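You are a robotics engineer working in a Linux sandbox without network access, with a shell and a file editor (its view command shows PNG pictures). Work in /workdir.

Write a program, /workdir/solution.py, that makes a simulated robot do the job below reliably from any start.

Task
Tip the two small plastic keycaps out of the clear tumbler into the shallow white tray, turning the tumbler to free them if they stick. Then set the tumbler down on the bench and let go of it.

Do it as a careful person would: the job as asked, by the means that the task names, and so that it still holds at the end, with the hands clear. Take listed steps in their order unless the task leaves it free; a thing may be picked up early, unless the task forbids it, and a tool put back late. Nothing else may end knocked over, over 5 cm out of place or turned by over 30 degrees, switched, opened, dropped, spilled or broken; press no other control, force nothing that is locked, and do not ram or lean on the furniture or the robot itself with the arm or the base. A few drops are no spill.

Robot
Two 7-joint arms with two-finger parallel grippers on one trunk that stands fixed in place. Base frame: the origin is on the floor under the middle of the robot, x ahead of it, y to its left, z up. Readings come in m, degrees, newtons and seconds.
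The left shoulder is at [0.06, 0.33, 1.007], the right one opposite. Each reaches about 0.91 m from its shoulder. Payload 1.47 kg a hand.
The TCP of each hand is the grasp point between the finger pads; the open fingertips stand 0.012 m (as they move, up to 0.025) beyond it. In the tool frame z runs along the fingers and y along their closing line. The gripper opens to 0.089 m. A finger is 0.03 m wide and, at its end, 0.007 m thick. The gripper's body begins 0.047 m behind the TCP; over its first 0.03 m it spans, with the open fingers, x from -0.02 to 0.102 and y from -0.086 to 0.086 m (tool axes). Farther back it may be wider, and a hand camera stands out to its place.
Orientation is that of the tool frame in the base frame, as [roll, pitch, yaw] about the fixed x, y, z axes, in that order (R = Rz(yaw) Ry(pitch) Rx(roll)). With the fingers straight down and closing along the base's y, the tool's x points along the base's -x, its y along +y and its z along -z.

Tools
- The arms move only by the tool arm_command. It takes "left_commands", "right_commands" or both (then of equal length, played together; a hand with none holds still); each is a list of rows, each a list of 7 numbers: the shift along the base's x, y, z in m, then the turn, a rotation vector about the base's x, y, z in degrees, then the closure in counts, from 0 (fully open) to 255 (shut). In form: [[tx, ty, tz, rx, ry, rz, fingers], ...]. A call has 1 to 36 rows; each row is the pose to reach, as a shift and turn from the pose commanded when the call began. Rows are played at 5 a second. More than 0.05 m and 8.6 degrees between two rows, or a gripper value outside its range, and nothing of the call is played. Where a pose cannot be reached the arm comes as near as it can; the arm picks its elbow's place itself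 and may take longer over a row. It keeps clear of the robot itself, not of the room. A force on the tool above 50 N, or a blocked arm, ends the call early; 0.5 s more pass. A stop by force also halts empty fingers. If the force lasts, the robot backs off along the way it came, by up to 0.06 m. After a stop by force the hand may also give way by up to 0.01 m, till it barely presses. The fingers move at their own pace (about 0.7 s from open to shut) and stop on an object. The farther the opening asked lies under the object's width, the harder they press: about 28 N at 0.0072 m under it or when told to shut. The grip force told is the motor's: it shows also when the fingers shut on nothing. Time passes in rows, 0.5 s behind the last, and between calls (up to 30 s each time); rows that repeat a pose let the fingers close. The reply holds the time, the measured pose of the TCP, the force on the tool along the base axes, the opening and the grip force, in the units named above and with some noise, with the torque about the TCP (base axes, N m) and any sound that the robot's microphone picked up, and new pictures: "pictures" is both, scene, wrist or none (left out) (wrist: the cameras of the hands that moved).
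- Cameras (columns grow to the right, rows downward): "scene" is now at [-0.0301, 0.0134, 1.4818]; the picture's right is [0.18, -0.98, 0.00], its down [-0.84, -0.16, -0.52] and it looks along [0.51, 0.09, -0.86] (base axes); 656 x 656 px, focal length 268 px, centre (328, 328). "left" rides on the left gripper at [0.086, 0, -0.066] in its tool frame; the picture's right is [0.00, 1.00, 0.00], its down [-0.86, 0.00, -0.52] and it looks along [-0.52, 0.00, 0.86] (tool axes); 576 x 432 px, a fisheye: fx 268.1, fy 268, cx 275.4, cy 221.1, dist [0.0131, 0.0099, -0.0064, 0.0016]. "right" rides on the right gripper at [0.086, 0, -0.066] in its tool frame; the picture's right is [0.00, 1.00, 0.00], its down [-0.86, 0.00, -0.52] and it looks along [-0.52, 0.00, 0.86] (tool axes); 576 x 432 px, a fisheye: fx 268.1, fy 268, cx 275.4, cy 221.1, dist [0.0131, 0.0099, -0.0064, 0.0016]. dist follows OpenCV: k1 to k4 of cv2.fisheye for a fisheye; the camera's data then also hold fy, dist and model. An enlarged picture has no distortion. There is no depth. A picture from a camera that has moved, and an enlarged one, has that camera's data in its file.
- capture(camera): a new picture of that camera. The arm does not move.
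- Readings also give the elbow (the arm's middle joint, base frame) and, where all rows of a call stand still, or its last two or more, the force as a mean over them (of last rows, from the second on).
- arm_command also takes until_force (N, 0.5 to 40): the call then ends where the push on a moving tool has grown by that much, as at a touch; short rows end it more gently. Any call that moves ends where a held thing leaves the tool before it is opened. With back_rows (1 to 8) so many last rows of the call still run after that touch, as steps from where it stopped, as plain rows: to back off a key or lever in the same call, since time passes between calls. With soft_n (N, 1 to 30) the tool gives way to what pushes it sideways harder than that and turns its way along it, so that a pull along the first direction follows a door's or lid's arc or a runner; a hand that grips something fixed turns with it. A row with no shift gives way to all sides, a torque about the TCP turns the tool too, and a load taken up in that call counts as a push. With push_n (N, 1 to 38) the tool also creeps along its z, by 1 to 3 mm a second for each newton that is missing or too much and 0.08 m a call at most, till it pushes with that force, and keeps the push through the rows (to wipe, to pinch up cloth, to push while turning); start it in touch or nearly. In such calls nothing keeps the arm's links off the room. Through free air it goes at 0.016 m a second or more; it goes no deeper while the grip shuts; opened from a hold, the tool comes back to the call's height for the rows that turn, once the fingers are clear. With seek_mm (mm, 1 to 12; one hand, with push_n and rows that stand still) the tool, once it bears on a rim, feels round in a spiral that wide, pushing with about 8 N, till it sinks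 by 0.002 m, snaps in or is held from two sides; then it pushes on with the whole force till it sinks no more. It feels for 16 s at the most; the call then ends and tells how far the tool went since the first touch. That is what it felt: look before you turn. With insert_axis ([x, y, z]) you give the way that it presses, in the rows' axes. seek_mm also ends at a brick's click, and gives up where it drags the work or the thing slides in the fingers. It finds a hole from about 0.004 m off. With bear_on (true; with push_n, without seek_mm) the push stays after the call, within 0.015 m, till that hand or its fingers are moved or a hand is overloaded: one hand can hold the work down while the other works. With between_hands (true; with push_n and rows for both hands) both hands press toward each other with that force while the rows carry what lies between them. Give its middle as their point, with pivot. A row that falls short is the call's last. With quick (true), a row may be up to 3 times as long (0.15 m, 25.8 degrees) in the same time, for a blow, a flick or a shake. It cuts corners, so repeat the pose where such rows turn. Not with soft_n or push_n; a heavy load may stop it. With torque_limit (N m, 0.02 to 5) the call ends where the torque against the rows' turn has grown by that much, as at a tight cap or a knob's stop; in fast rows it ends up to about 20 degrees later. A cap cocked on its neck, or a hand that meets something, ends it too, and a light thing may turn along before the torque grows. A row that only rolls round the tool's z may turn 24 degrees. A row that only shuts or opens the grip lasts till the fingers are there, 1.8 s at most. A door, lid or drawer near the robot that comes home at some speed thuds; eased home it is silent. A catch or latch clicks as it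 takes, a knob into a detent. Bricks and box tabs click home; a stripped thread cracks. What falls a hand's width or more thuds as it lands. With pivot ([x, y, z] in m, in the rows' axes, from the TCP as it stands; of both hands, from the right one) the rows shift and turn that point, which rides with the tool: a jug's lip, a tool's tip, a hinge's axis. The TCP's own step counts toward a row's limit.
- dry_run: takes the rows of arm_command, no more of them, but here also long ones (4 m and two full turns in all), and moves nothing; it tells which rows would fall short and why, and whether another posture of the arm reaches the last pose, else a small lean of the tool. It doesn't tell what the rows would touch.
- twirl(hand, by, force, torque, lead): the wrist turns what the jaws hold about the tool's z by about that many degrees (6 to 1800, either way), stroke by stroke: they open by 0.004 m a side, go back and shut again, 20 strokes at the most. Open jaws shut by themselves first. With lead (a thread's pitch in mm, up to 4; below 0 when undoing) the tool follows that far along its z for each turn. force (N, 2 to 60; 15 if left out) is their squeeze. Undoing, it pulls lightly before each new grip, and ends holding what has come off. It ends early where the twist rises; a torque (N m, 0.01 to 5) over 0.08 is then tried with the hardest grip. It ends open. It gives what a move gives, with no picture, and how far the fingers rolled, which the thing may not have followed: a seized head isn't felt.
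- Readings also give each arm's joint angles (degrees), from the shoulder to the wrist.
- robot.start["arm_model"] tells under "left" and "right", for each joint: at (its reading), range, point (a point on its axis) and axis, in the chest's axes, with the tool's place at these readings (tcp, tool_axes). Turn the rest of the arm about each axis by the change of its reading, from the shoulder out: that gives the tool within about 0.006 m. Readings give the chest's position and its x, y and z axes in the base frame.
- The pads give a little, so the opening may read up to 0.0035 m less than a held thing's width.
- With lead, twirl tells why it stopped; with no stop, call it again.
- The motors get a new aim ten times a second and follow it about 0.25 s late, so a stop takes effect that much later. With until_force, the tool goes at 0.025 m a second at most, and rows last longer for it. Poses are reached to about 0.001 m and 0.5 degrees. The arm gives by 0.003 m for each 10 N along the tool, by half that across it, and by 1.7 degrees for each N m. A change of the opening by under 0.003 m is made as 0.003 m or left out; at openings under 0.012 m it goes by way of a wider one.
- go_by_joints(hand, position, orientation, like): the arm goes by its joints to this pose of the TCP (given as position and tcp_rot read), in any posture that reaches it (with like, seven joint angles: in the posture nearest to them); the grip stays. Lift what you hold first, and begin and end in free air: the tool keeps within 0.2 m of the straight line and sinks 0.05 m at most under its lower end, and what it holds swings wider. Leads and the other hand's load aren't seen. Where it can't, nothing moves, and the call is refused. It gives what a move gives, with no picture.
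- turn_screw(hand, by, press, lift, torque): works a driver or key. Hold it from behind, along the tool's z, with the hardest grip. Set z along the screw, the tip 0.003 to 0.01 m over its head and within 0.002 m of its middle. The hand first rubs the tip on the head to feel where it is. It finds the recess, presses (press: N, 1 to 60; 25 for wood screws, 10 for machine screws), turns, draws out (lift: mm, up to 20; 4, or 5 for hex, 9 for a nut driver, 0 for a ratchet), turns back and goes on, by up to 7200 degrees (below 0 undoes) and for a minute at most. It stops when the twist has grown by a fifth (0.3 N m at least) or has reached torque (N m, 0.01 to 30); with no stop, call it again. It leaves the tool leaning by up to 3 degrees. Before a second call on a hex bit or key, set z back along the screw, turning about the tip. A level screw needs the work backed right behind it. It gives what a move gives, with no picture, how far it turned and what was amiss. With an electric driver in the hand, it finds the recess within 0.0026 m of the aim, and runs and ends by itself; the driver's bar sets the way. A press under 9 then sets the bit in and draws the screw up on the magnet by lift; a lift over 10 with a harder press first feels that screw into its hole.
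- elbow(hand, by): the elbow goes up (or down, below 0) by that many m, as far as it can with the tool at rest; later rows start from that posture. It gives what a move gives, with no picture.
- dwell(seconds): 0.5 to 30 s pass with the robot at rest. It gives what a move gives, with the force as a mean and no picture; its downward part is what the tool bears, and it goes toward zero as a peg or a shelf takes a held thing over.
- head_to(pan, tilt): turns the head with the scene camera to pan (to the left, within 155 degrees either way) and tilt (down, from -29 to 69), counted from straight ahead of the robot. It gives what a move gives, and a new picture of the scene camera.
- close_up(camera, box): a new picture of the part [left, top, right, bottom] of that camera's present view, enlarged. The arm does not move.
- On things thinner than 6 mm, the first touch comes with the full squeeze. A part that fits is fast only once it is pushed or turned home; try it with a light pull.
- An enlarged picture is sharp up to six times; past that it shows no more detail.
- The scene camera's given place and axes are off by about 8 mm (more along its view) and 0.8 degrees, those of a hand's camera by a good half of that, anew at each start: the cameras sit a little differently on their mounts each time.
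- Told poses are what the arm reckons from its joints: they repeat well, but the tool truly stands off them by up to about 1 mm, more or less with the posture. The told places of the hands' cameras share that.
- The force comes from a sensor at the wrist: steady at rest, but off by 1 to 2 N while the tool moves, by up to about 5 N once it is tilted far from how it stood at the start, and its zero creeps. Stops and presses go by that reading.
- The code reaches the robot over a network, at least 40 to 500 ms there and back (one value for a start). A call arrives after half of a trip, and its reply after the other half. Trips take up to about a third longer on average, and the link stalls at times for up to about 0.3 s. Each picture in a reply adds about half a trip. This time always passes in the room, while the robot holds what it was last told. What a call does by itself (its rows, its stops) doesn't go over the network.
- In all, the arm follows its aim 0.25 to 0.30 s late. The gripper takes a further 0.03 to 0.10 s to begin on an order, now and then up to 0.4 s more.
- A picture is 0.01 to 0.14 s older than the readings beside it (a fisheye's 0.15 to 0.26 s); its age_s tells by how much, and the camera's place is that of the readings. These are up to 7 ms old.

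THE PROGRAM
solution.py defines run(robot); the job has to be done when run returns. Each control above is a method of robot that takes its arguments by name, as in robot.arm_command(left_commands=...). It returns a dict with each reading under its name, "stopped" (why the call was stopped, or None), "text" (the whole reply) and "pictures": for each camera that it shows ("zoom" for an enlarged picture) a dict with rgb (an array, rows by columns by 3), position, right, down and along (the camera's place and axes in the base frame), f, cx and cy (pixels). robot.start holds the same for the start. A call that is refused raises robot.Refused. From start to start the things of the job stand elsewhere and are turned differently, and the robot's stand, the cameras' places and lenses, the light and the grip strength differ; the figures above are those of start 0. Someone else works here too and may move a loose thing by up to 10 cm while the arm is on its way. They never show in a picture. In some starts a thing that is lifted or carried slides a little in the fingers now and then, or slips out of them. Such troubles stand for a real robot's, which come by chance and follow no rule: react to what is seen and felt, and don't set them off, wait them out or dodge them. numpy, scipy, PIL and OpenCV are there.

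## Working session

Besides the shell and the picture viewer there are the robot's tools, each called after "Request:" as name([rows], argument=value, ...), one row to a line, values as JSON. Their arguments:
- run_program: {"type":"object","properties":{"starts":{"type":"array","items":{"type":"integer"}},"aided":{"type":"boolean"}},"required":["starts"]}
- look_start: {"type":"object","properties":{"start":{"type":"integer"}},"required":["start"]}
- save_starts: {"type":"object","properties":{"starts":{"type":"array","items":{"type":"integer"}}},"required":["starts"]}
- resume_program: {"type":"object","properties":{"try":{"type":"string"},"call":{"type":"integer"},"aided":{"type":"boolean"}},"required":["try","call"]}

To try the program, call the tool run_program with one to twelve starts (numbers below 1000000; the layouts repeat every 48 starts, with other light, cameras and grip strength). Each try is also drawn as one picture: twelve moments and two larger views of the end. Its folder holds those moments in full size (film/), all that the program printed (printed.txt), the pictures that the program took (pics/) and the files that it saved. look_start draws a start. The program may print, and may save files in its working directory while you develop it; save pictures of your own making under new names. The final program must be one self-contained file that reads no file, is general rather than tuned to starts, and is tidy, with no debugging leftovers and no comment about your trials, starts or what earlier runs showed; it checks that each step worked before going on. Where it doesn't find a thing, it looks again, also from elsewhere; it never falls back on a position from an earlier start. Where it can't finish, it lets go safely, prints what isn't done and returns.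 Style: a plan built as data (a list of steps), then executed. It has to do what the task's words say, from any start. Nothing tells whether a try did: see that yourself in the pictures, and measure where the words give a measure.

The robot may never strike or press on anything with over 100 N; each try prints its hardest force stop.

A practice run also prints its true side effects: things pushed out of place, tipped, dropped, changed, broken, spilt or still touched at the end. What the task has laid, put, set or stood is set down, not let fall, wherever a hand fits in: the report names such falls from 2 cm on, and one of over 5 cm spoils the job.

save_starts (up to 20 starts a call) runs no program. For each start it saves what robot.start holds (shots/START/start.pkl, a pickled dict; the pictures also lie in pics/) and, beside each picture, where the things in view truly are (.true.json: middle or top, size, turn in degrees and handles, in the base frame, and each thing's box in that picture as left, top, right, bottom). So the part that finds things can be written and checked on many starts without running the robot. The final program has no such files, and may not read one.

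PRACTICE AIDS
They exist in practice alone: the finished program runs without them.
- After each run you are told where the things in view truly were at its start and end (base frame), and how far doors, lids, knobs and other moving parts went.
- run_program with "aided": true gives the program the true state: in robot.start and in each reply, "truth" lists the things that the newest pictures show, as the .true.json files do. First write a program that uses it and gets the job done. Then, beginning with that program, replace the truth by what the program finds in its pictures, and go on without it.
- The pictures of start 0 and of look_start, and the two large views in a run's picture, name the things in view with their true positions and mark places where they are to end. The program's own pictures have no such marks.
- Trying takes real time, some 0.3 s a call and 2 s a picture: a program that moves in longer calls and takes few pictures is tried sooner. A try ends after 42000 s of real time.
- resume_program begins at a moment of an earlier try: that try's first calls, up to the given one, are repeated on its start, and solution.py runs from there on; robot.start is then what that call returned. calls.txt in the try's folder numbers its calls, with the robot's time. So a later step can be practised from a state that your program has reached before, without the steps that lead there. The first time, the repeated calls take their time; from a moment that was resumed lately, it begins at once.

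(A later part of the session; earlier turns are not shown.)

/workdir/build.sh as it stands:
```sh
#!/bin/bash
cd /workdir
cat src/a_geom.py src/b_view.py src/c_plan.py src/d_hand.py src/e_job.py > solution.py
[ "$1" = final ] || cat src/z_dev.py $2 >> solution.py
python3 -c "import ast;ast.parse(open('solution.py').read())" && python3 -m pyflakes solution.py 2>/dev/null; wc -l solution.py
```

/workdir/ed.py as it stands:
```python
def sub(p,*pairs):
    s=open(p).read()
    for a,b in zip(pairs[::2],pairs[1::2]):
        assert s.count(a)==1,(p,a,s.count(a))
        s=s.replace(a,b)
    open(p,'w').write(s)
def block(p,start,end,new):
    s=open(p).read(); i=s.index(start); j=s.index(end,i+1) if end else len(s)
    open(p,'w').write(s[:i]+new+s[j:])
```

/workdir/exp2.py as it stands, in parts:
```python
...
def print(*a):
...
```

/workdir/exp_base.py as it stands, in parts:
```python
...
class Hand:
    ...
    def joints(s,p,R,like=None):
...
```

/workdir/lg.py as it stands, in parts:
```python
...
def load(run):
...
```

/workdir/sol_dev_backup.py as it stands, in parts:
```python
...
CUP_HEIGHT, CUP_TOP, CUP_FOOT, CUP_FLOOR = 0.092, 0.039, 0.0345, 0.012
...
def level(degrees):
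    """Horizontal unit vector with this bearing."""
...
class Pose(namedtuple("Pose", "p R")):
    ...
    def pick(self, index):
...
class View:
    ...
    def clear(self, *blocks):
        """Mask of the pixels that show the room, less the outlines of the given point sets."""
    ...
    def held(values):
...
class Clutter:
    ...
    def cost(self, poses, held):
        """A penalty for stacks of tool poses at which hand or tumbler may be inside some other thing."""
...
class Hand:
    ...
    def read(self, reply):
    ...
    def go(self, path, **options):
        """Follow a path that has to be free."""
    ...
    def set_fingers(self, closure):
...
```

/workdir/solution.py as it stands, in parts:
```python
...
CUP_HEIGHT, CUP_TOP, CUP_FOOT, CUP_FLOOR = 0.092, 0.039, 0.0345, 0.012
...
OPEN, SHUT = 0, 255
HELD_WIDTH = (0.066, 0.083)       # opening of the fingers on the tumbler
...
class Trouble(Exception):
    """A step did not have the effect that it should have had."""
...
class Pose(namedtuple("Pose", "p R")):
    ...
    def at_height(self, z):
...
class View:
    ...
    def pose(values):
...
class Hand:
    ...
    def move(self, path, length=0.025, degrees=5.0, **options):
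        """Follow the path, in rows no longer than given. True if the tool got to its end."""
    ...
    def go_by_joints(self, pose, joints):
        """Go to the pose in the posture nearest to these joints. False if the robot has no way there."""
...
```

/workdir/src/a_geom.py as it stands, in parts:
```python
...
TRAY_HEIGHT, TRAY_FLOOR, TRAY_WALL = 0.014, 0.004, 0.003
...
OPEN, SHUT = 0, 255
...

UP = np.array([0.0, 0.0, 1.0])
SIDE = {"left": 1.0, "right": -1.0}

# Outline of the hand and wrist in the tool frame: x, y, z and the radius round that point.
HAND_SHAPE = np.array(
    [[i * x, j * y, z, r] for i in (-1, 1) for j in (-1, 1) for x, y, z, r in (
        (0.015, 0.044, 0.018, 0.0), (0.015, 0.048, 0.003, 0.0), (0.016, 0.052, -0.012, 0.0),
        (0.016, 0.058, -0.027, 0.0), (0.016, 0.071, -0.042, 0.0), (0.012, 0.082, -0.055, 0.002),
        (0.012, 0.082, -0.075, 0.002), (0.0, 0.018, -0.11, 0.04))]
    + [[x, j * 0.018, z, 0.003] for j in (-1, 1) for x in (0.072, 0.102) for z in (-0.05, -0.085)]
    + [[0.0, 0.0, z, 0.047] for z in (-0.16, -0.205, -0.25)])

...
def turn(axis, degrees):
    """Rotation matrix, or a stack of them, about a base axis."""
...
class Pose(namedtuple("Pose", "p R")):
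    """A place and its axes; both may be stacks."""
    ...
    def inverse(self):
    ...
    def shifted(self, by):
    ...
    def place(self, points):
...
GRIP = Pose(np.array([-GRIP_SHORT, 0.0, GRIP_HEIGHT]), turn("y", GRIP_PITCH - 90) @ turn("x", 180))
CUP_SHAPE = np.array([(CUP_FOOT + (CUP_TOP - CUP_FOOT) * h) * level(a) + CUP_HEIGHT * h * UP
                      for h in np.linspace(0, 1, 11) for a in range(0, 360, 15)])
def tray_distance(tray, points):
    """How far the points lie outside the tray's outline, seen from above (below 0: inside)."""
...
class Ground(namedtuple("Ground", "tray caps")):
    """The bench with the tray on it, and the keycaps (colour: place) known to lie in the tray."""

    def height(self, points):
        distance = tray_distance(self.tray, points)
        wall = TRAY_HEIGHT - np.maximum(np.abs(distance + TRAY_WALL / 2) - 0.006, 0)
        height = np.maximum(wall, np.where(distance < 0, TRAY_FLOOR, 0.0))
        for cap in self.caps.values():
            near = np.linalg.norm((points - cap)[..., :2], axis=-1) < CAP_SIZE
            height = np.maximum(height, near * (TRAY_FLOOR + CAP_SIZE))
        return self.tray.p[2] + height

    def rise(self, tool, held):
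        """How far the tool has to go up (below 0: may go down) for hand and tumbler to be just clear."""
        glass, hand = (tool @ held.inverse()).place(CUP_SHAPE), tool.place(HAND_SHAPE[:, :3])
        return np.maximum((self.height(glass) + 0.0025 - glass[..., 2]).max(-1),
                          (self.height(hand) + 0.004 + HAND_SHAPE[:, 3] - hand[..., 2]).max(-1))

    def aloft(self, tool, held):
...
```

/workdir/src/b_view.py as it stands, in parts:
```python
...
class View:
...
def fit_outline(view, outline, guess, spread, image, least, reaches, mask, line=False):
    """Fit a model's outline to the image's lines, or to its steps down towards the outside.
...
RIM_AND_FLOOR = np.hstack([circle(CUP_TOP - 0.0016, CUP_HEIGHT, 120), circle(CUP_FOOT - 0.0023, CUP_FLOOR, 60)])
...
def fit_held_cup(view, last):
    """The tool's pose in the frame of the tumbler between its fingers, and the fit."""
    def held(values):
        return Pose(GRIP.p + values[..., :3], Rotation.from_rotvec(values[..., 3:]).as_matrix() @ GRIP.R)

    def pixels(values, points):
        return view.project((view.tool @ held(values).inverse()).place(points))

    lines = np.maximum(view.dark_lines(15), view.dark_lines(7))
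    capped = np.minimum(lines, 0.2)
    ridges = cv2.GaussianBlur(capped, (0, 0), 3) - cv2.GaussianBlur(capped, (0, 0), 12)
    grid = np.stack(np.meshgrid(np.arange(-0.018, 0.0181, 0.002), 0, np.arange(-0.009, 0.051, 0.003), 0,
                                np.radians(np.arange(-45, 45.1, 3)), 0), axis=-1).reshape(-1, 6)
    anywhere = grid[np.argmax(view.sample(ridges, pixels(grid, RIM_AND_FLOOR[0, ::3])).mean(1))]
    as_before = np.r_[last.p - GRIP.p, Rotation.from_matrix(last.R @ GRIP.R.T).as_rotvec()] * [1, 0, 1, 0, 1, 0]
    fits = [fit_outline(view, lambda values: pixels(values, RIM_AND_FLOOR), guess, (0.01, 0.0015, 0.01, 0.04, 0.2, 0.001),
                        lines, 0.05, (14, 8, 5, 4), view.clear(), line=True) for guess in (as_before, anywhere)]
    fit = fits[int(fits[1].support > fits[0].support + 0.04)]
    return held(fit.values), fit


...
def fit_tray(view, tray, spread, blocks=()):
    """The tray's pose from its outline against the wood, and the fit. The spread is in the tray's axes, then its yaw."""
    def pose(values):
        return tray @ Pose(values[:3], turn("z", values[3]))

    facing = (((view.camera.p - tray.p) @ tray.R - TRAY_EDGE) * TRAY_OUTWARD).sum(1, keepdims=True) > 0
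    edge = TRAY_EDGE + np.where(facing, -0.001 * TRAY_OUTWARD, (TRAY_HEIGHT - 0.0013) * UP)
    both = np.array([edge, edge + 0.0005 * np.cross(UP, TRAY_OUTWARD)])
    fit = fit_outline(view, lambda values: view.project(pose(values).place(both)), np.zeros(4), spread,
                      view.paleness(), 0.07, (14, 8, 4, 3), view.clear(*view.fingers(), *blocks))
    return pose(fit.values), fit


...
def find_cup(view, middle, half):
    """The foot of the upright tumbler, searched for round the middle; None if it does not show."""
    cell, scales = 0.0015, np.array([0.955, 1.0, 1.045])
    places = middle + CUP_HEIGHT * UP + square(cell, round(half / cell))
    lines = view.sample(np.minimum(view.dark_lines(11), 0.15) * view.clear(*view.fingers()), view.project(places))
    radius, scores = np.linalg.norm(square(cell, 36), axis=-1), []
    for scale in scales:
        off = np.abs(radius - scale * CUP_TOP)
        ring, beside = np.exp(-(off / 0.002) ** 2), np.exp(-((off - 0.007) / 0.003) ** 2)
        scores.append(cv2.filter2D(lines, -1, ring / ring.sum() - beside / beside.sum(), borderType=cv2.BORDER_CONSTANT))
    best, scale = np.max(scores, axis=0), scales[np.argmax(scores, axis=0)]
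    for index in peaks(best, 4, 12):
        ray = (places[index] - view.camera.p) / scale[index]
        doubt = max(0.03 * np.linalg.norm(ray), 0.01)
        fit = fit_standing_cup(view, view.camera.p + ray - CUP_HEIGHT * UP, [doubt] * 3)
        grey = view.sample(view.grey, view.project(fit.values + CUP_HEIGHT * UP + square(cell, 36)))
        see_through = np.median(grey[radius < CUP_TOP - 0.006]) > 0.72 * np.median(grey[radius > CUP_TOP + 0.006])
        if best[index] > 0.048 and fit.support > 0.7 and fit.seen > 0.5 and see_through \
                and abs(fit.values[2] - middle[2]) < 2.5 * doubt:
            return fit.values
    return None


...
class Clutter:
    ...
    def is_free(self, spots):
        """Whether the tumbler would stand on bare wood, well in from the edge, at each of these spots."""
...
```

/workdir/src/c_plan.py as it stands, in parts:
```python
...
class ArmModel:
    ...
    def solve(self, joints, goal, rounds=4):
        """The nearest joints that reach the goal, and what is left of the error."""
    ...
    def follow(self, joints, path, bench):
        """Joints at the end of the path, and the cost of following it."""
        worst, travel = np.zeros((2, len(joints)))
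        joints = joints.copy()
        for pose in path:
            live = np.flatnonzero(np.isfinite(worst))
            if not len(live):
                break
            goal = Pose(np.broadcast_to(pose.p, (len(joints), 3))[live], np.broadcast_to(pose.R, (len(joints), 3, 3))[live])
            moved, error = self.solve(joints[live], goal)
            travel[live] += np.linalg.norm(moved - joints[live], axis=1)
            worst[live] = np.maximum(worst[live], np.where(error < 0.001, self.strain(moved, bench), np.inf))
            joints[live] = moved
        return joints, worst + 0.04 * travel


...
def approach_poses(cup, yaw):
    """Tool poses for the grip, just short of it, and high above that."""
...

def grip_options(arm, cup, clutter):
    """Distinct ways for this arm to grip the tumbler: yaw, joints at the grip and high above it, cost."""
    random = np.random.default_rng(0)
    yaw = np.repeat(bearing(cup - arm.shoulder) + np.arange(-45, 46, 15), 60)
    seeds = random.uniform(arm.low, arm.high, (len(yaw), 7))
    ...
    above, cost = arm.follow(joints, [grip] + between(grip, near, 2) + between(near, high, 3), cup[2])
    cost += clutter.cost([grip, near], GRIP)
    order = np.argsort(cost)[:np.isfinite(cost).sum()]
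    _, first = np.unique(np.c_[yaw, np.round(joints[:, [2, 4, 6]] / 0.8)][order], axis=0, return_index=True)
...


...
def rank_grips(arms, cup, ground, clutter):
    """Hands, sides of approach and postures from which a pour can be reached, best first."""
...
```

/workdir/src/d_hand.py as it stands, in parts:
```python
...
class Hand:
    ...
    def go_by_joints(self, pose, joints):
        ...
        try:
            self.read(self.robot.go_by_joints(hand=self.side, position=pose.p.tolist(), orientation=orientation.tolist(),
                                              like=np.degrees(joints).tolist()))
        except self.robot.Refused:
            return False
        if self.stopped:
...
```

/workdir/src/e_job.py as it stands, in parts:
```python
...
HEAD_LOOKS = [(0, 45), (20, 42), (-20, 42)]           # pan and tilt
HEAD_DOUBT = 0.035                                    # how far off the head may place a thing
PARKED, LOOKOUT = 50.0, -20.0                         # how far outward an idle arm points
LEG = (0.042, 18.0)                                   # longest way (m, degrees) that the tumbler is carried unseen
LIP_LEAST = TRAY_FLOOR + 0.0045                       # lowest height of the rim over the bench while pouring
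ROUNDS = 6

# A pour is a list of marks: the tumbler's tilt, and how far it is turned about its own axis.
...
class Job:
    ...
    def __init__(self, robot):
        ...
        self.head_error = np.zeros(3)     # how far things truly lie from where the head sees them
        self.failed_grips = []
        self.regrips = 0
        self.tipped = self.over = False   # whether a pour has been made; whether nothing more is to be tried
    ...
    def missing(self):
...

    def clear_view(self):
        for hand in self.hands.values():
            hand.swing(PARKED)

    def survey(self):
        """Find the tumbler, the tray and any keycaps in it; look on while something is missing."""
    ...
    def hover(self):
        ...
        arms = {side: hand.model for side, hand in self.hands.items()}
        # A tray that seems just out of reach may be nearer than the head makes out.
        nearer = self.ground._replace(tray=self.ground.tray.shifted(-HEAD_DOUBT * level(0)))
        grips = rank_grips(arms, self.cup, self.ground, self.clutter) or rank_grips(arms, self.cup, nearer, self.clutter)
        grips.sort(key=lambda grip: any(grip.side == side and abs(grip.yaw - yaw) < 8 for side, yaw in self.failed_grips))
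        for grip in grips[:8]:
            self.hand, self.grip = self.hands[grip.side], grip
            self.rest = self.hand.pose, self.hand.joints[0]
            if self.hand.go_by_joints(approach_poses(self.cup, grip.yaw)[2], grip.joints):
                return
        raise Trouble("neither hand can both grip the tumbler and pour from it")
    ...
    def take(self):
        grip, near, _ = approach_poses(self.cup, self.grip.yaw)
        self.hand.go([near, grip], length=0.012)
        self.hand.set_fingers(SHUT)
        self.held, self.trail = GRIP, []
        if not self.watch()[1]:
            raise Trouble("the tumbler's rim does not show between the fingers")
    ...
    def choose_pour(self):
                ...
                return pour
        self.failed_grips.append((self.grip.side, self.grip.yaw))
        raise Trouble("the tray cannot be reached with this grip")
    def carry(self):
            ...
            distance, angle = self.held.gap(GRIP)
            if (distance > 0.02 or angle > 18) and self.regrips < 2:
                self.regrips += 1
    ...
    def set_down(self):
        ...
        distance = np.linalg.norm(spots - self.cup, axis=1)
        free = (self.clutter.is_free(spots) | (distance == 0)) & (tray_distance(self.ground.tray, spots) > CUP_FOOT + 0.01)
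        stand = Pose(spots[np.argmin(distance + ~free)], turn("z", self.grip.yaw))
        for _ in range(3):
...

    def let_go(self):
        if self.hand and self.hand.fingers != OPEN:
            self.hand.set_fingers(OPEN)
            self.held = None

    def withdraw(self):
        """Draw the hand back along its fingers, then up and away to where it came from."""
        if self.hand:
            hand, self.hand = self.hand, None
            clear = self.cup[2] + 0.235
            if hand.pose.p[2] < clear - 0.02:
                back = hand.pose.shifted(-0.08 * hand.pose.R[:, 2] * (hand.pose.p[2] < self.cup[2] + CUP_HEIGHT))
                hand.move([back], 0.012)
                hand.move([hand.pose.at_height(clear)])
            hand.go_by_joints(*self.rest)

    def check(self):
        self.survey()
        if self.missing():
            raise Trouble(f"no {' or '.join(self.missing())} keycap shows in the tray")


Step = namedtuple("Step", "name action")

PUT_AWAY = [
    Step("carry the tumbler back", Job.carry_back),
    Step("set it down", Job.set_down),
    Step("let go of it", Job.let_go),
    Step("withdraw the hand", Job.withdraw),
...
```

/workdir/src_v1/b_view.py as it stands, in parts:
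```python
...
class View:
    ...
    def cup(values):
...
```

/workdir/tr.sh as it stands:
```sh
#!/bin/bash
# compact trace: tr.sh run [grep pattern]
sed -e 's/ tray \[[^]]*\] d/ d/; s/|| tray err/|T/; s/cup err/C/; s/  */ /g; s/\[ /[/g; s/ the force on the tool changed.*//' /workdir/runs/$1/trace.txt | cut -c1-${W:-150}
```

View /workdir/view/a.png

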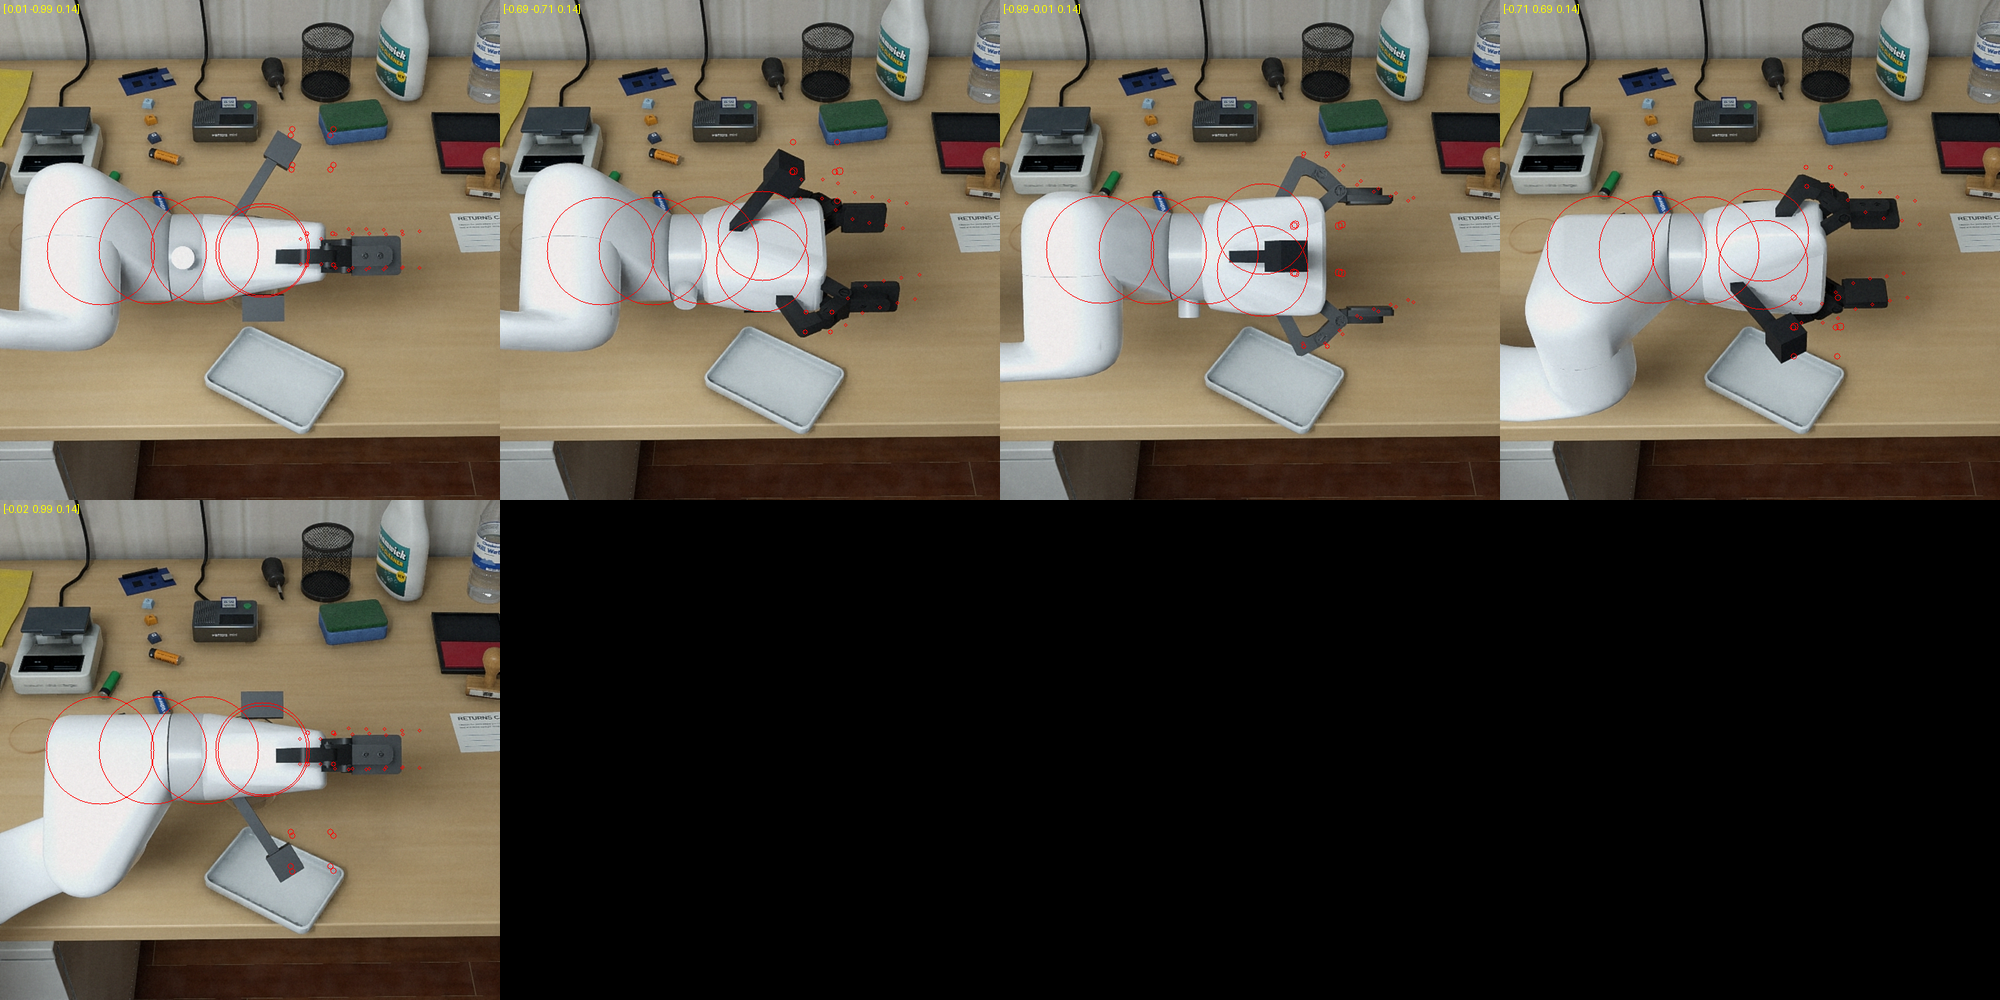

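```bash
cd /workdir && python3 - <<'E'
from ed import *
sub('src/a_geom.py',
'''# Outline of the hand and wrist in the tool frame: x, y, z and the radius round that point.
''','''# Outline of the hand in the tool frame: x, y, z and the radius round that point.
# In this order: fingers and body, camera, the box opposite it, connector, wrist.
''',
'''for x in (0.072, 0.102) for z in (-0.05, -0.085)]
''','''for x in (0.072, 0.106) for z in (-0.05, -0.095)]
    + [[-0.055, j * 0.016, z, 0.002] for j in (-1, 0, 1) for z in (-0.091, -0.125)]
    + [[0.0, j * 0.045, -0.177, 0.012] for j in (-1, 1)]
''',
'''    def height(self, points):
        distance = tray_distance(self.tray, points)
        wall = TRAY_HEIGHT - np.maximum(np.abs(distance + TRAY_WALL / 2) - 0.006, 0)
''','''    def height(self, points, doubt=0.006):
        """The height of what lies below the points, if the tray's wall may be off by the doubt."""
        distance = tray_distance(self.tray, points)
        wall = TRAY_HEIGHT - np.maximum(np.abs(distance + TRAY_WALL / 2) - doubt, 0)
''',
'''    def rise(self, tool, held):
        """How far the tool has to go up (below 0: may go down) for hand and tumbler to be just clear."""
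        glass, hand = (tool @ held.inverse()).place(CUP_SHAPE), tool.place(HAND_SHAPE[:, :3])
        return np.maximum((self.height(glass) + 0.0025 - glass[..., 2]).max(-1),
                          (self.height(hand) + 0.004 + HAND_SHAPE[:, 3] - hand[..., 2]).max(-1))
''','''    def hand_rise(self, tool, doubt=0.006):
        """How far the tool has to go up (below 0: may go down) for the hand to be just clear."""
        hand = tool.place(HAND_SHAPE[:, :3])
        return (self.height(hand, doubt) + 0.004 + HAND_SHAPE[:, 3] - hand[..., 2]).max(-1)

    def rise(self, tool, held):
        """The same for the hand together with the tumbler in it."""
        glass = (tool @ held.inverse()).place(CUP_SHAPE)
        return np.maximum((self.height(glass) + 0.0025 - glass[..., 2]).max(-1), self.hand_rise(tool))
''')
sub('src/c_plan.py','def grip_options(arm, cup, clutter):','def grip_options(arm, cup, ground, clutter):',
'    cost += clutter.cost([grip, near], GRIP)\n','    cost += clutter.cost([grip, near], GRIP) + 0.1 * (ground.hand_rise(grip, HEAD_DOUBT) > 0)\n',
'grip_options(arm, cup, clutter)\n','grip_options(arm, cup, ground, clutter)\n')
sub('src/e_job.py','HEAD_DOUBT = 0.035                                    # how far off the head may place a thing\n','',
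'''        grip, near, _ = approach_poses(self.cup, self.grip.yaw)
        self.hand.go([near, grip], length=0.012)
        self.hand.set_fingers(SHUT)
        self.held, self.trail = GRIP, []
''','''        """Close the fingers round the tumbler, a little higher up if the tray lies under the hand."""
        grip, near, _ = approach_poses(self.cup, self.grip.yaw)
        higher = max(self.ground.hand_rise(grip, HEAD_DOUBT), 0) * UP
        self.hand.go([near, grip.shifted(higher)], length=0.012)
        self.hand.set_fingers(SHUT)
        self.held, self.trail = GRIP.shifted(higher), []
''')
sub('src/a_geom.py','''UP = np.array([0.0, 0.0, 1.0])''','''HEAD_DOUBT = 0.035                # how far off the head's camera may place a thing

UP = np.array([0.0, 0.0, 1.0])''')
E
./build.sh dev; python3 - <<'E'
exec(open('/workdir/src/a_geom.py').read())
g=Ground(Pose(np.array([.558,-.01,.74]),turn('z',-122)),{})
for yaw in (-45,-10,20,50,65): print(yaw,g.hand_rise(Pose(np.array([.7,.02,.74]),turn('z',yaw))@GRIP,HEAD_DOUBT).round(4))
E
grep -h '^reach ok' runs/014_start29/trace.txt | cut -c1-60; W=150 ./tr.sh 014_start24 | sed 's/ caps.*//; s/|T [^C]*C/C/' | sed -n '43,52p'; grep -h -B2 '^set_down' runs/014_start2[04]/trace.txt | cut -c1-150
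```

```text
1190 solution.py
-45 -0.0021
-10 0.0062
20 0.0062
50 0.0062
65 -0.0048
reach ok #7 t=16 cpu 1.1 cup [700.6 119.2 739.8] tray [864.8
descend ok #66 t=105 cpu 0.1 cup [747.8 165.9 739.9] tray [610.3 106.3 740.9] 41
 #69 w0.0736 F[-0.2 0.2 0.1] slip 3/1 tilt 1 lip 86 d15 C [1.3 0.7 -0.4] tilt 0
take ok #69 t=109 cpu 0.1 
 #71 w0.0736 F[0.1 -0.1 -3. ] slip 3/1 tilt 1 lip 126 d15 C [1.2 0.6 -0.3] tilt 0
lift ok #71 t=111 cpu 0.2 
 pour [-13.3 0. 0. ] 15.0 0.0
 #74 w0.0736 F[0.2 0.2 -3. ] slip 3/1 tilt 1 lip 126 d15 C [0.8 0.2 -0.7] tilt 0
 #76 w0.0736 F[0. 0.2 -2.7] slip 3/1 tilt 1 lip 126 d15 C [0.7 0.1 0.1] tilt 0
 #78 w0.0736 F[0.1 0. -2.9] slip 3/1 tilt 1 lip 126 d16 C [0.9 -0.3 -0.4] tilt 0
 #80 w0.0736 F[0.1 0. -2.8] slip 3/1 tilt 1 lip 126 d16 C [1. 0.2 -0.5] tilt 0
  #94  w0.0765 F[ 0.3  0.2 -1.7] slip 17/2 tilt 0 lip 102 tray [ 711. -257.  741.] d2 ob || tray err [ 0.6 -1.6  0.8] cup err [ 0.6 -0.2  1.4] tilt 0 
  STOP 95 arm_command stopped in row 8 (right hand): the force on the tool changed by as much as was asked; the commanded pose now l
set_down ok #95 t=162 cpu 0.1 
--
  #23  w0.0768 F[ 0.2  0.2 -2.7] slip 30/4 tilt 0 lip 101 tray [610. 105. 741.] d15  || tray err [0.7 2.5 1.1] cup err [ 0.8 -0.   1. ] tilt 1 caps [[
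  STOP 24 arm_command stopped in row 7 (left hand): the force on the tool changed by as much as was asked; the commanded pose now li
set_down ok #24 t=36 cpu 0.1 
--
  #53  w0.0776 F[ 0.3 -0.2 -2.9] slip 42/2 tilt 0 lip 102 tray [611. 107. 741.] d16  || tray err [1.7 3.7 0.9] cup err [ 1.4  0.3 -0.2] tilt 1 caps [[
  STOP 54 arm_command stopped in row 8 (left hand): the force on the tool changed by as much as was asked; the commanded pose now li
set_down ok #54 t=81 cpu 0.1 
--
  #147  w0.0744 F[ 0.3  0.1 -2.8] slip 11/1 tilt 0 lip 103 tray [611. 105. 740.] d6 ob || tray err [1.8 1.8 0.2] cup err [ 0.5 -0.1  0.2] tilt 1 caps 
  STOP 148 arm_command stopped in row 8 (left hand): the force on the tool changed by as much as was asked; the commanded pose now li
set_down ok #148 t=208 cpu 0.2 
```

```bash
cd /workdir && cat > slips.py <<'E'
import re,glob,sys
n=0
for d in sorted(glob.glob('runs/*/trace.txt')):
    if d[5:8]<'007': continue
    n+=1; last=None; out=[]; take=0
    for l in open(d):
        m=re.search(r'#(\d+) (NOFIT)? w(\S+) .*slip (\d+)/(\d+) tilt (\d+)',l)
        if m:
            s=(int(m[4]),int(m[5]))
            if last is None: take=int(m[1]); last=s
            if abs(s[0]-last[0])>4 or abs(s[1]-last[1])>4: out.append(f'{last[0]}>{s[0]}mm/{s[1]}deg@+{int(m[1])-take},tilt{m[6]}')
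            last=s
        if l.startswith('reach ok'): last=None
    if out: print(d[5:-10],' '.join(out))
print(n)
E
python3 slips.py
```

```text
008_start19 1>12mm/6deg@+9,tilt23
008_start6 2>17mm/1deg@+7,tilt1 3>31mm/3deg@+9,tilt3 2>7mm/0deg@+5,tilt1 7>9mm/10deg@+42,tilt108
009_start56 2>24mm/1deg@+2,tilt1 2>16mm/2deg@+2,tilt2 16>16mm/6deg@+55,tilt72 16>28mm/43deg@+57,tilt21 28>26mm/38deg@+61,tilt13 26>17mm/9deg@+75,tilt9 17>26mm/38deg@+79,tilt38 26>17mm/9deg@+83,tilt8
011_start67 3>16mm/1deg@+7,tilt1 15>16mm/11deg@+38,tilt108
011_start98 7>13mm/4deg@+59,tilt45
012_start148 0>15mm/3deg@+2,tilt3
012_start150 0>15mm/2deg@+2,tilt2
014_start20 0>18mm/2deg@+2,tilt2
014_start24 2>30mm/4deg@+5,tilt4 2>19mm/4deg@+2,tilt4 19>42mm/2deg@+7,tilt2
014_start30 4>31mm/5deg@+2,tilt5 6>12mm/6deg@+50,tilt47
60
```

```bash
cd /workdir && python3 - <<'E'
from ed import *
sub('src/e_job.py','ROUNDS = 6\n','REGRIPS, ROUNDS = 4, 8                                # most new grips after a slide; most runs through the plan\n','self.regrips < 2','self.regrips < REGRIPS')
E
./build.sh dev
```

```text
1190 solution.py
```

Request:
run_program(starts=[22,70,72,74,76,77,78,79,111,114])

```text
start 22: the program ran to its end; ended at 127 s after 87 calls; force stops 0; side effects: none; picture: runs/016_start22/film.png
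truly, at the start (base frame, m): tumbler middle [0.7, 0.02, 0.786], turned 180.0 degrees; weighing tray middle [0.558, -0.01, 0.747], turned -122.0 degrees
truly, at the end (base frame, m): tumbler middle [0.7, 0.021, 0.786], turned -180.0 degrees; weighing tray middle [0.558, -0.01, 0.747], turned -122.0 degrees; spare keycap middle [0.553, -0.004, 0.751], turned 163.0 degrees; spare keycap middle [0.556, -0.023, 0.749], turned -165.0 degrees
truly, parts that move: charger lid turns from 0 (shut) to 110 (open) degrees: -0 at the start, -0 to -0 on the way, -0 at the end; small computer's power button slides from 0 (shut) to 2 (open) mm: -0 at the start, -0 to -0 on the way, -0 at the end
Done: both keycaps lie in the tray and the tumbler stands on the bench.

start 70: the program ran to its end; ended at 117 s after 86 calls; force stops 0; side effects: none; picture: runs/016_start70/film.png
truly, at the start (base frame, m): tumbler middle [0.7, 0.02, 0.786], turned 180.0 degrees; weighing tray middle [0.558, -0.01, 0.747], turned -122.0 degrees
truly, at the end (base frame, m): tumbler middle [0.7, 0.021, 0.786], turned -177.0 degrees; weighing tray middle [0.558, -0.01, 0.747], turned -122.0 degrees; spare keycap middle [0.549, -0.005, 0.751], turned 150.0 degrees; spare keycap middle [0.557, -0.028, 0.749], turned 156.0 degrees
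truly, parts that move: charger lid turns from 0 (shut) to 110 (open) degrees: -0 at the start, -0 to -0 on the way, -0 at the end; small computer's power button slides from 0 (shut) to 2 (open) mm: -0 at the start, -0 to -0 on the way, -0 at the end
Done: both keycaps lie in the tray and the tumbler stands on the bench.

start 72: the program ran to its end; ended at 121 s after 90 calls; force stops 0; side effects: none; picture: runs/016_start72/film.png
truly, at the start (base frame, m): tumbler middle [0.75, 0.17, 0.786], turned 180.0 degrees; weighing tray middle [0.609, 0.103, 0.747], turned -138.0 degrees
truly, at the end (base frame, m): tumbler middle [0.75, 0.171, 0.786], turned 172.0 degrees; weighing tray middle [0.609, 0.103, 0.747], turned -138.0 degrees; spare keycap middle [0.6, 0.099, 0.751], turned 174.0 degrees; spare keycap middle [0.62, 0.098, 0.749], turned -141.0 degrees
truly, parts that move: charger lid turns from 0 (shut) to 110 (open) degrees: -0 at the start, -0 to -0 on the way, -0 at the end; small computer's power button slides from 0 (shut) to 2 (open) mm: -0 at the start, -0 to -0 on the way, -0 at the end
Done: both keycaps lie in the tray and the tumbler stands on the bench.

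start 74: the program ran to its end; ended at 124 s after 87 calls; force stops 0; side effects: none; picture: runs/016_start74/film.png
truly, at the start (base frame, m): tumbler middle [0.7, 0.12, 0.786], turned 180.0 degrees; weighing tray middle [0.851, 0.117, 0.747], turned 125.0 degrees
truly, at the end (base frame, m): tumbler middle [0.699, 0.118, 0.786], turned -180.0 degrees; weighing tray middle [0.851, 0.117, 0.747], turned 125.0 degrees; spare keycap middle [0.848, 0.134, 0.751], turned 90.0 degrees; spare keycap middle [0.841, 0.121, 0.751], turned 156.0 degrees
truly, parts that move: charger lid turns from 0 (shut) to 110 (open) degrees: -0 at the start, -0 to -0 on the way, -0 at the end; small computer's power button slides from 0 (shut) to 2 (open) mm: -0 at the start, -0 to -0 on the way, -0 at the end
Done: both keycaps lie in the tray and the tumbler stands on the bench.

start 76: the program ran to its end; ended at 158 s after 105 calls; force stops 0; side effects: none; picture: runs/016_start76/film.png
truly, at the start (base frame, m): tumbler middle [0.7, 0.12, 0.786], turned 180.0 degrees; weighing tray middle [0.888, 0.116, 0.747], turned 133.0 degrees
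truly, at the end (base frame, m): tumbler middle [0.7, 0.119, 0.786], turned 170.0 degrees; weighing tray middle [0.888, 0.116, 0.747], turned 133.0 degrees; spare keycap middle [0.864, 0.152, 0.751], turned 78.0 degrees; spare keycap middle [0.863, 0.133, 0.749], turned 91.0 degrees
truly, parts that move: charger lid turns from 0 (shut) to 110 (open) degrees: -0 at the start, -0 to -0 on the way, -0 at the end; small computer's power button slides from 0 (shut) to 2 (open) mm: -0 at the start, -0 to -0 on the way, -0 at the end
Done: both keycaps lie in the tray and the tumbler stands on the bench.

start 77: the program ran to its end; ended at 131 s after 86 calls; force stops 0; side effects: none; picture: runs/016_start77/film.png
truly, at the start (base frame, m): tumbler middle [0.7, 0.12, 0.786], turned 180.0 degrees; weighing tray middle [0.864, 0.118, 0.747], turned 95.0 degrees
truly, at the end (base frame, m): tumbler middle [0.7, 0.12, 0.786], turned 180.0 degrees; weighing tray middle [0.864, 0.118, 0.747], turned 95.0 degrees; spare keycap middle [0.864, 0.126, 0.751], turned 95.0 degrees; spare keycap middle [0.844, 0.136, 0.751], turned 149.0 degrees
truly, parts that move: charger lid turns from 0 (shut) to 110 (open) degrees: -0 at the start, -0 to -0 on the way, -0 at the end; small computer's power button slides from 0 (shut) to 2 (open) mm: -0 at the start, -0 to -0 on the way, -0 at the end
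Done: both keycaps lie in the tray and the tumbler stands on the bench.

start 78: the program ran to its end; ended at 125 s after 86 calls; force stops 0; side effects: none; picture: runs/016_start78/film.png
truly, at the start (base frame, m): tumbler middle [0.7, 0.12, 0.786], turned 180.0 degrees; weighing tray middle [0.868, -0.042, 0.747], turned -22.0 degrees
truly, at the end (base frame, m): tumbler middle [0.699, 0.119, 0.786], turned -180.0 degrees; weighing tray middle [0.868, -0.042, 0.747], turned -22.0 degrees; spare keycap middle [0.826, -0.037, 0.751], turned -167.0 degrees; spare keycap middle [0.862, -0.027, 0.749], turned -84.0 degrees
truly, parts that move: charger lid turns from 0 (shut) to 110 (open) degrees: -0 at the start, -0 to -0 on the way, -0 at the end; small computer's power button slides from 0 (shut) to 2 (open) mm: -0 at the start, -0 to -0 on the way, -0 at the end; ink pad lid turns from 0 (shut) to 178 (open) degrees: 178 at the start, 178 to 178 on the way, 178 at the end
Done: both keycaps lie in the tray and the tumbler stands on the bench.

start 79: the program ran to its end; ended at 179 s after 95 calls; force stops 0; side effects: none; picture: runs/016_start79/film.png
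truly, at the start (base frame, m): tumbler middle [0.7, 0.12, 0.786], turned 180.0 degrees; weighing tray middle [0.565, 0.028, 0.747], turned -32.0 degrees
truly, at the end (base frame, m): tumbler middle [0.7, 0.12, 0.786], turned -179.0 degrees; weighing tray middle [0.565, 0.028, 0.747], turned -32.0 degrees; spare keycap middle [0.579, 0.022, 0.751], turned -34.0 degrees; spare keycap middle [0.564, 0.027, 0.749], turned -40.0 degrees
truly, parts that move: charger lid turns from 0 (shut) to 110 (open) degrees: -0 at the start, -0 to -0 on the way, -0 at the end
Done: both keycaps lie in the tray and the tumbler stands on the bench.

start 111: the program ran to its end; ended at 139 s after 90 calls; force stops 0; side effects: none; picture: runs/016_start111/film.png
truly, at the start (base frame, m): tumbler middle [0.7, 0.02, 0.786], turned 180.0 degrees; weighing tray middle [0.905, -0.097, 0.747], turned -75.0 degrees
truly, at the end (base frame, m): tumbler middle [0.7, 0.02, 0.786], turned 180.0 degrees; weighing tray middle [0.905, -0.097, 0.747], turned -75.0 degrees; spare keycap middle [0.874, -0.087, 0.749], turned -153.0 degrees; spare keycap middle [0.905, -0.078, 0.751], turned -81.0 degrees
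truly, parts that move: small computer's power button slides from 0 (shut) to 2 (open) mm: -0 at the start, -0 to -0 on the way, -0 at the end
Done: both keycaps lie in the tray and the tumbler stands on the bench.

start 114: the program ran to its end; ended at 193 s after 112 calls; force stops 0; side effects: none; picture: runs/016_start114/film.png
truly, at the start (base frame, m): tumbler middle [0.7, 0.17, 0.786], turned 180.0 degrees; weighing tray middle [0.581, -0.092, 0.747], turned 55.0 degrees
truly, at the end (base frame, m): tumbler middle [0.699, 0.169, 0.786], turned -176.0 degrees; weighing tray middle [0.581, -0.092, 0.747], turned 55.0 degrees; spare keycap middle [0.589, -0.094, 0.751], turned 31.0 degrees; spare keycap middle [0.579, -0.07, 0.749], turned 104.0 degrees
truly, parts that move: charger lid turns from 0 (shut) to 110 (open) degrees: -0 at the start, -0 to -0 on the way, -0 at the end; small computer's power button slides from 0 (shut) to 2 (open) mm: -0 at the start, -0 to -0 on the way, -0 at the end
Done: both keycaps lie in the tray and the tumbler stands on the bench.
```

```bash
cd /workdir && python3 sm.py 016; for d in runs/016_start*; do grep -B1 -m1 '^take ok' $d/trace.txt | head -1 | sed 's/ tilt.*//' ; done
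```

```text
22 L-70c0.86 fell  wall 
70 L-71c0.86 slip4/2@38t91 fell  wall 
72 L-60c0.84 slip6/3@65t38 fell  wall 
74 L27c1.24 slip7/2@66t24 fell  wall 
76 L-63c1.30 slip15/0@15t0 slip14/5@58t108 fell  wall 
77 L27c1.27 fell  wall 
78 R5c1.32 fell  wall 
79 R-9c0.85 fell  wall 
111 R60c1.75 fell  wall 
114 L31c0.81 slip5/2@47t72 slip8/7@51t88 fell  wall 
  #13  w0.0752 F[0.1 1.3 0.5] slip 2/0
  #15  w0.0748 F[-0.4  0.1  0.1] slip 2/0
  #13  w0.0752 F[-0.3 -0.3  0.6] slip 2/2
  #13  w0.0743 F[-0.3  1.1 -1. ] slip 2/1
  #15  w0.0747 F[-1.3 -1.2  0.5] slip 0/0
  #13  w0.0736 F[-0.1 -0.5 -0.2] slip 2/1
  #13  w0.0752 F[0.  0.1 0.1] slip 2/1
  #13  w0.0741 F[-0.5  0.3 -0.4] slip 2/2
  #13  w0.0748 F[ 0.2 -0.2 -0.2] slip 2/0
  #13  w0.0752 F[ 0.2  0.6 -0.8] slip 2/1
```

```bash
cd /workdir && cat > moved.py <<'E'
import pickle,glob,numpy as np,sys,collections
names=collections.Counter(); n=0
for f in sorted(glob.glob('runs/*/log.pks')):
    if f[5:8] in('012','013') : continue
    o=open(f,'rb'); P=collections.defaultdict(list); n+=1
    while True:
        try: e=pickle.load(o)
        except EOFError: break
        c=collections.Counter(t['name'] for t in e['truth'])
        for t in e['truth']:
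            if 'centre' in t: P[t['name']].append((e['n'],e['tag'],np.array(t['centre']),c[t['name']]))
    for k,v in P.items():
        names[k]+=1
        if max(x[3] for x in v)>1 or 'keycap' in k: continue
        if k=='tumbler': v=[x for x in v if x[1] in('survey','reach','descend') and x[0]<13] or v[:1]
        d=[np.linalg.norm(x[2]-v[0][2]) for x in v]
        if max(d)>0.003: i=int(np.argmax(np.array(d)>0.003)); print(f[5:-8],k,'%.0f mm'%(max(d)*1e3),v[i][:2])
print(n,len(names),list(names)[:60])
E
python3 moved.py
```

```text
014_start22 weighing tray 6 mm (13, 'take')
56 22 ['tumbler', 'weighing tray', 'spare keycap', 'usb stick', 'blue rechargeable battery', 'white rechargeable battery', 'green rechargeable battery', 'orange rechargeable battery', 'returns card', 'rubber stamp', 'single board computer', 'battery charger', 'memory card', 'sponge', 'ink pad', "small computer's power button", 'ink pad lid', 'pen', 'charger lid', 'pen pot', 'water bottle', 'spray bottle']
```

```bash
cd /workdir && python3 - <<'E'
from ed import *
block('src/e_job.py','    def let_go(self):','Step = namedtuple','''    def let_go(self):
        if self.hand and self.hand.fingers != OPEN:
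            self.hand.set_fingers(OPEN)
            self.held = None
            if self.hand.width < HELD_WIDTH[1]:
                raise Trouble("the fingers have not opened")

    def withdraw(self):
        """Draw the hand back along its fingers, then up and away to where it came from."""
        if self.hand is None:
            return
        hand, clear = self.hand, self.cup[2] + CLEAR_HEIGHT
        if hand.pose.p[2] < self.cup[2] + CUP_HEIGHT:
            hand.move([hand.pose.shifted(-0.08 * hand.pose.R[:, 2])], 0.012)
        if hand.pose.p[2] < clear - 0.02:
            hand.move([hand.pose.at_height(clear)])
        if hand.pose.p[2] < clear - 0.06:
            raise Trouble("the hand is not clear of the tumbler")
        self.hand = None
        hand.go_by_joints(*self.rest)

    def check(self):
        self.survey()
        if self.missing():
            raise Trouble(f"no {' or '.join(self.missing())} keycap shows in the tray")


''')
sub('src/e_job.py','''LIP_LEAST =''','''CLEAR_HEIGHT = 0.235                                  # from which on an empty hand may swing freely
LIP_LEAST =''',
'''    def clear_view(self):
        for''','''    def clear_view(self):
        self.withdraw()
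        for''')
E
./build.sh final; awk 'length>120{print FILENAME":"FNR": "length}' src/[a-e]_*.py; python3 - <<'E'
import ast,collections,re
s=open('/workdir/solution.py').read(); t=ast.parse(s)
c=collections.Counter(re.findall(r'[A-Za-z_]\w*',s))
names={n.name for n in ast.walk(t) if isinstance(n,(ast.FunctionDef,ast.ClassDef))}|{n.id for n in ast.walk(t) if isinstance(n,ast.Name)}|{n.attr for n in ast.walk(t) if isinstance(n,ast.Attribute) and isinstance(n.ctx,ast.Store)}
print([n for n in names if c[n]<2 and n not in dir(__builtins__)])
for f in ast.walk(t):
    if isinstance(f,ast.FunctionDef):
        st={n.id for n in ast.walk(f) if isinstance(n,ast.Name) and isinstance(n.ctx,ast.Store)}|{a.arg for a in f.args.args}
        ld={n.id for n in ast.walk(f) if isinstance(n,ast.Name) and isinstance(n.ctx,ast.Load)}
        if st-ld-{'_','self'}: print(f.name,st-ld-{'_','self'})
E
```

```text
1132 solution.py
src/b_view.py:155: 122
src/b_view.py:179: 121
src/b_view.py:258: 121
src/c_plan.py:67: 124
src/d_hand.py:76: 121
src/e_job.py:130: 121
src/e_job.py:131: 122
src/e_job.py:260: 123
['__matmul__', 'run']
```

```bash
cd /workdir && python3 - <<'E'
from ed import *
sub('src/b_view.py',
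'''    fits = [fit_outline(view, lambda values: pixels(values, RIM_AND_FLOOR), guess, (0.01, 0.0015, 0.01, 0.04, 0.2, 0.001),
                        lines, 0.05, (14, 8, 5, 4), view.clear(), line=True) for guess in (as_before, anywhere)]
''','''    spread = (0.01, 0.0015, 0.01, 0.04, 0.2, 0.001)
    fits = [fit_outline(view, lambda values: pixels(values, RIM_AND_FLOOR), guess, spread, lines, 0.05,
                        (14, 8, 5, 4), view.clear(), line=True) for guess in (as_before, anywhere)]
''',
'''"""The tray's pose from its outline against the wood, and the fit. The spread is in the tray's axes, then its yaw."""''',
'''"""The tray's pose from its outline against the wood, and the fit. Spread: along its axes, then of its yaw."""''',
'''        scores.append(cv2.filter2D(lines, -1, ring / ring.sum() - beside / beside.sum(), borderType=cv2.BORDER_CONSTANT))
''','''        kernel = ring / ring.sum() - beside / beside.sum()
        scores.append(cv2.filter2D(lines, -1, kernel, borderType=cv2.BORDER_CONSTANT))
''')
sub('src/c_plan.py',
'''            goal = Pose(np.broadcast_to(pose.p, (len(joints), 3))[live], np.broadcast_to(pose.R, (len(joints), 3, 3))[live])
            moved, error = self.solve(joints[live], goal)
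''','''            goal = Pose(np.broadcast_to(pose.p, (len(joints), 3)), np.broadcast_to(pose.R, (len(joints), 3, 3)))
            moved, error = self.solve(joints[live], goal.pick(live))
''')
sub('src/d_hand.py',
'''            self.read(self.robot.go_by_joints(hand=self.side, position=pose.p.tolist(), orientation=orientation.tolist(),
                                              like=np.degrees(joints).tolist()))
''','''            self.read(self.robot.go_by_joints(hand=self.side, position=pose.p.tolist(),
                                              orientation=orientation.tolist(), like=np.degrees(joints).tolist()))
''')
sub('src/e_job.py',
'''        # A tray that seems just out of reach may be nearer than the head makes out.
        nearer = self.ground._replace(tray=self.ground.tray.shifted(-HEAD_DOUBT * level(0)))
        grips = rank_grips(arms, self.cup, self.ground, self.clutter) or rank_grips(arms, self.cup, nearer, self.clutter)
        grips.sort(key=lambda grip: any(grip.side == side and abs(grip.yaw - yaw) < 8 for side, yaw in self.failed_grips))
''','''        grips = rank_grips(arms, self.cup, self.ground, self.clutter)
        if not grips:
            # A tray that seems just out of reach may be nearer than the head makes out.
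            nearer = self.ground._replace(tray=self.ground.tray.shifted(-HEAD_DOUBT * level(0)))
            grips = rank_grips(arms, self.cup, nearer, self.clutter)
        grips.sort(key=lambda grip: any(grip.side == old.side and abs(grip.yaw - old.yaw) < 8 for old in self.failed))
''',
'        self.failed_grips = []\n','        self.failed = []                  # the grips from which the tray could not be reached\n',
'self.failed_grips.append((self.grip.side, self.grip.yaw))','self.failed.append(self.grip)',
'''        free = (self.clutter.is_free(spots) | (distance == 0)) & (tray_distance(self.ground.tray, spots) > CUP_FOOT + 0.01)
''','''        free = self.clutter.is_free(spots) | (distance == 0)
        free &= tray_distance(self.ground.tray, spots) > CUP_FOOT + 0.01
''')
E
./build.sh dev; awk 'length>120{print FILENAME":"FNR": "length}' src/[a-e]_*.py; cp -r src src_v2
```

```text
1202 solution.py
```

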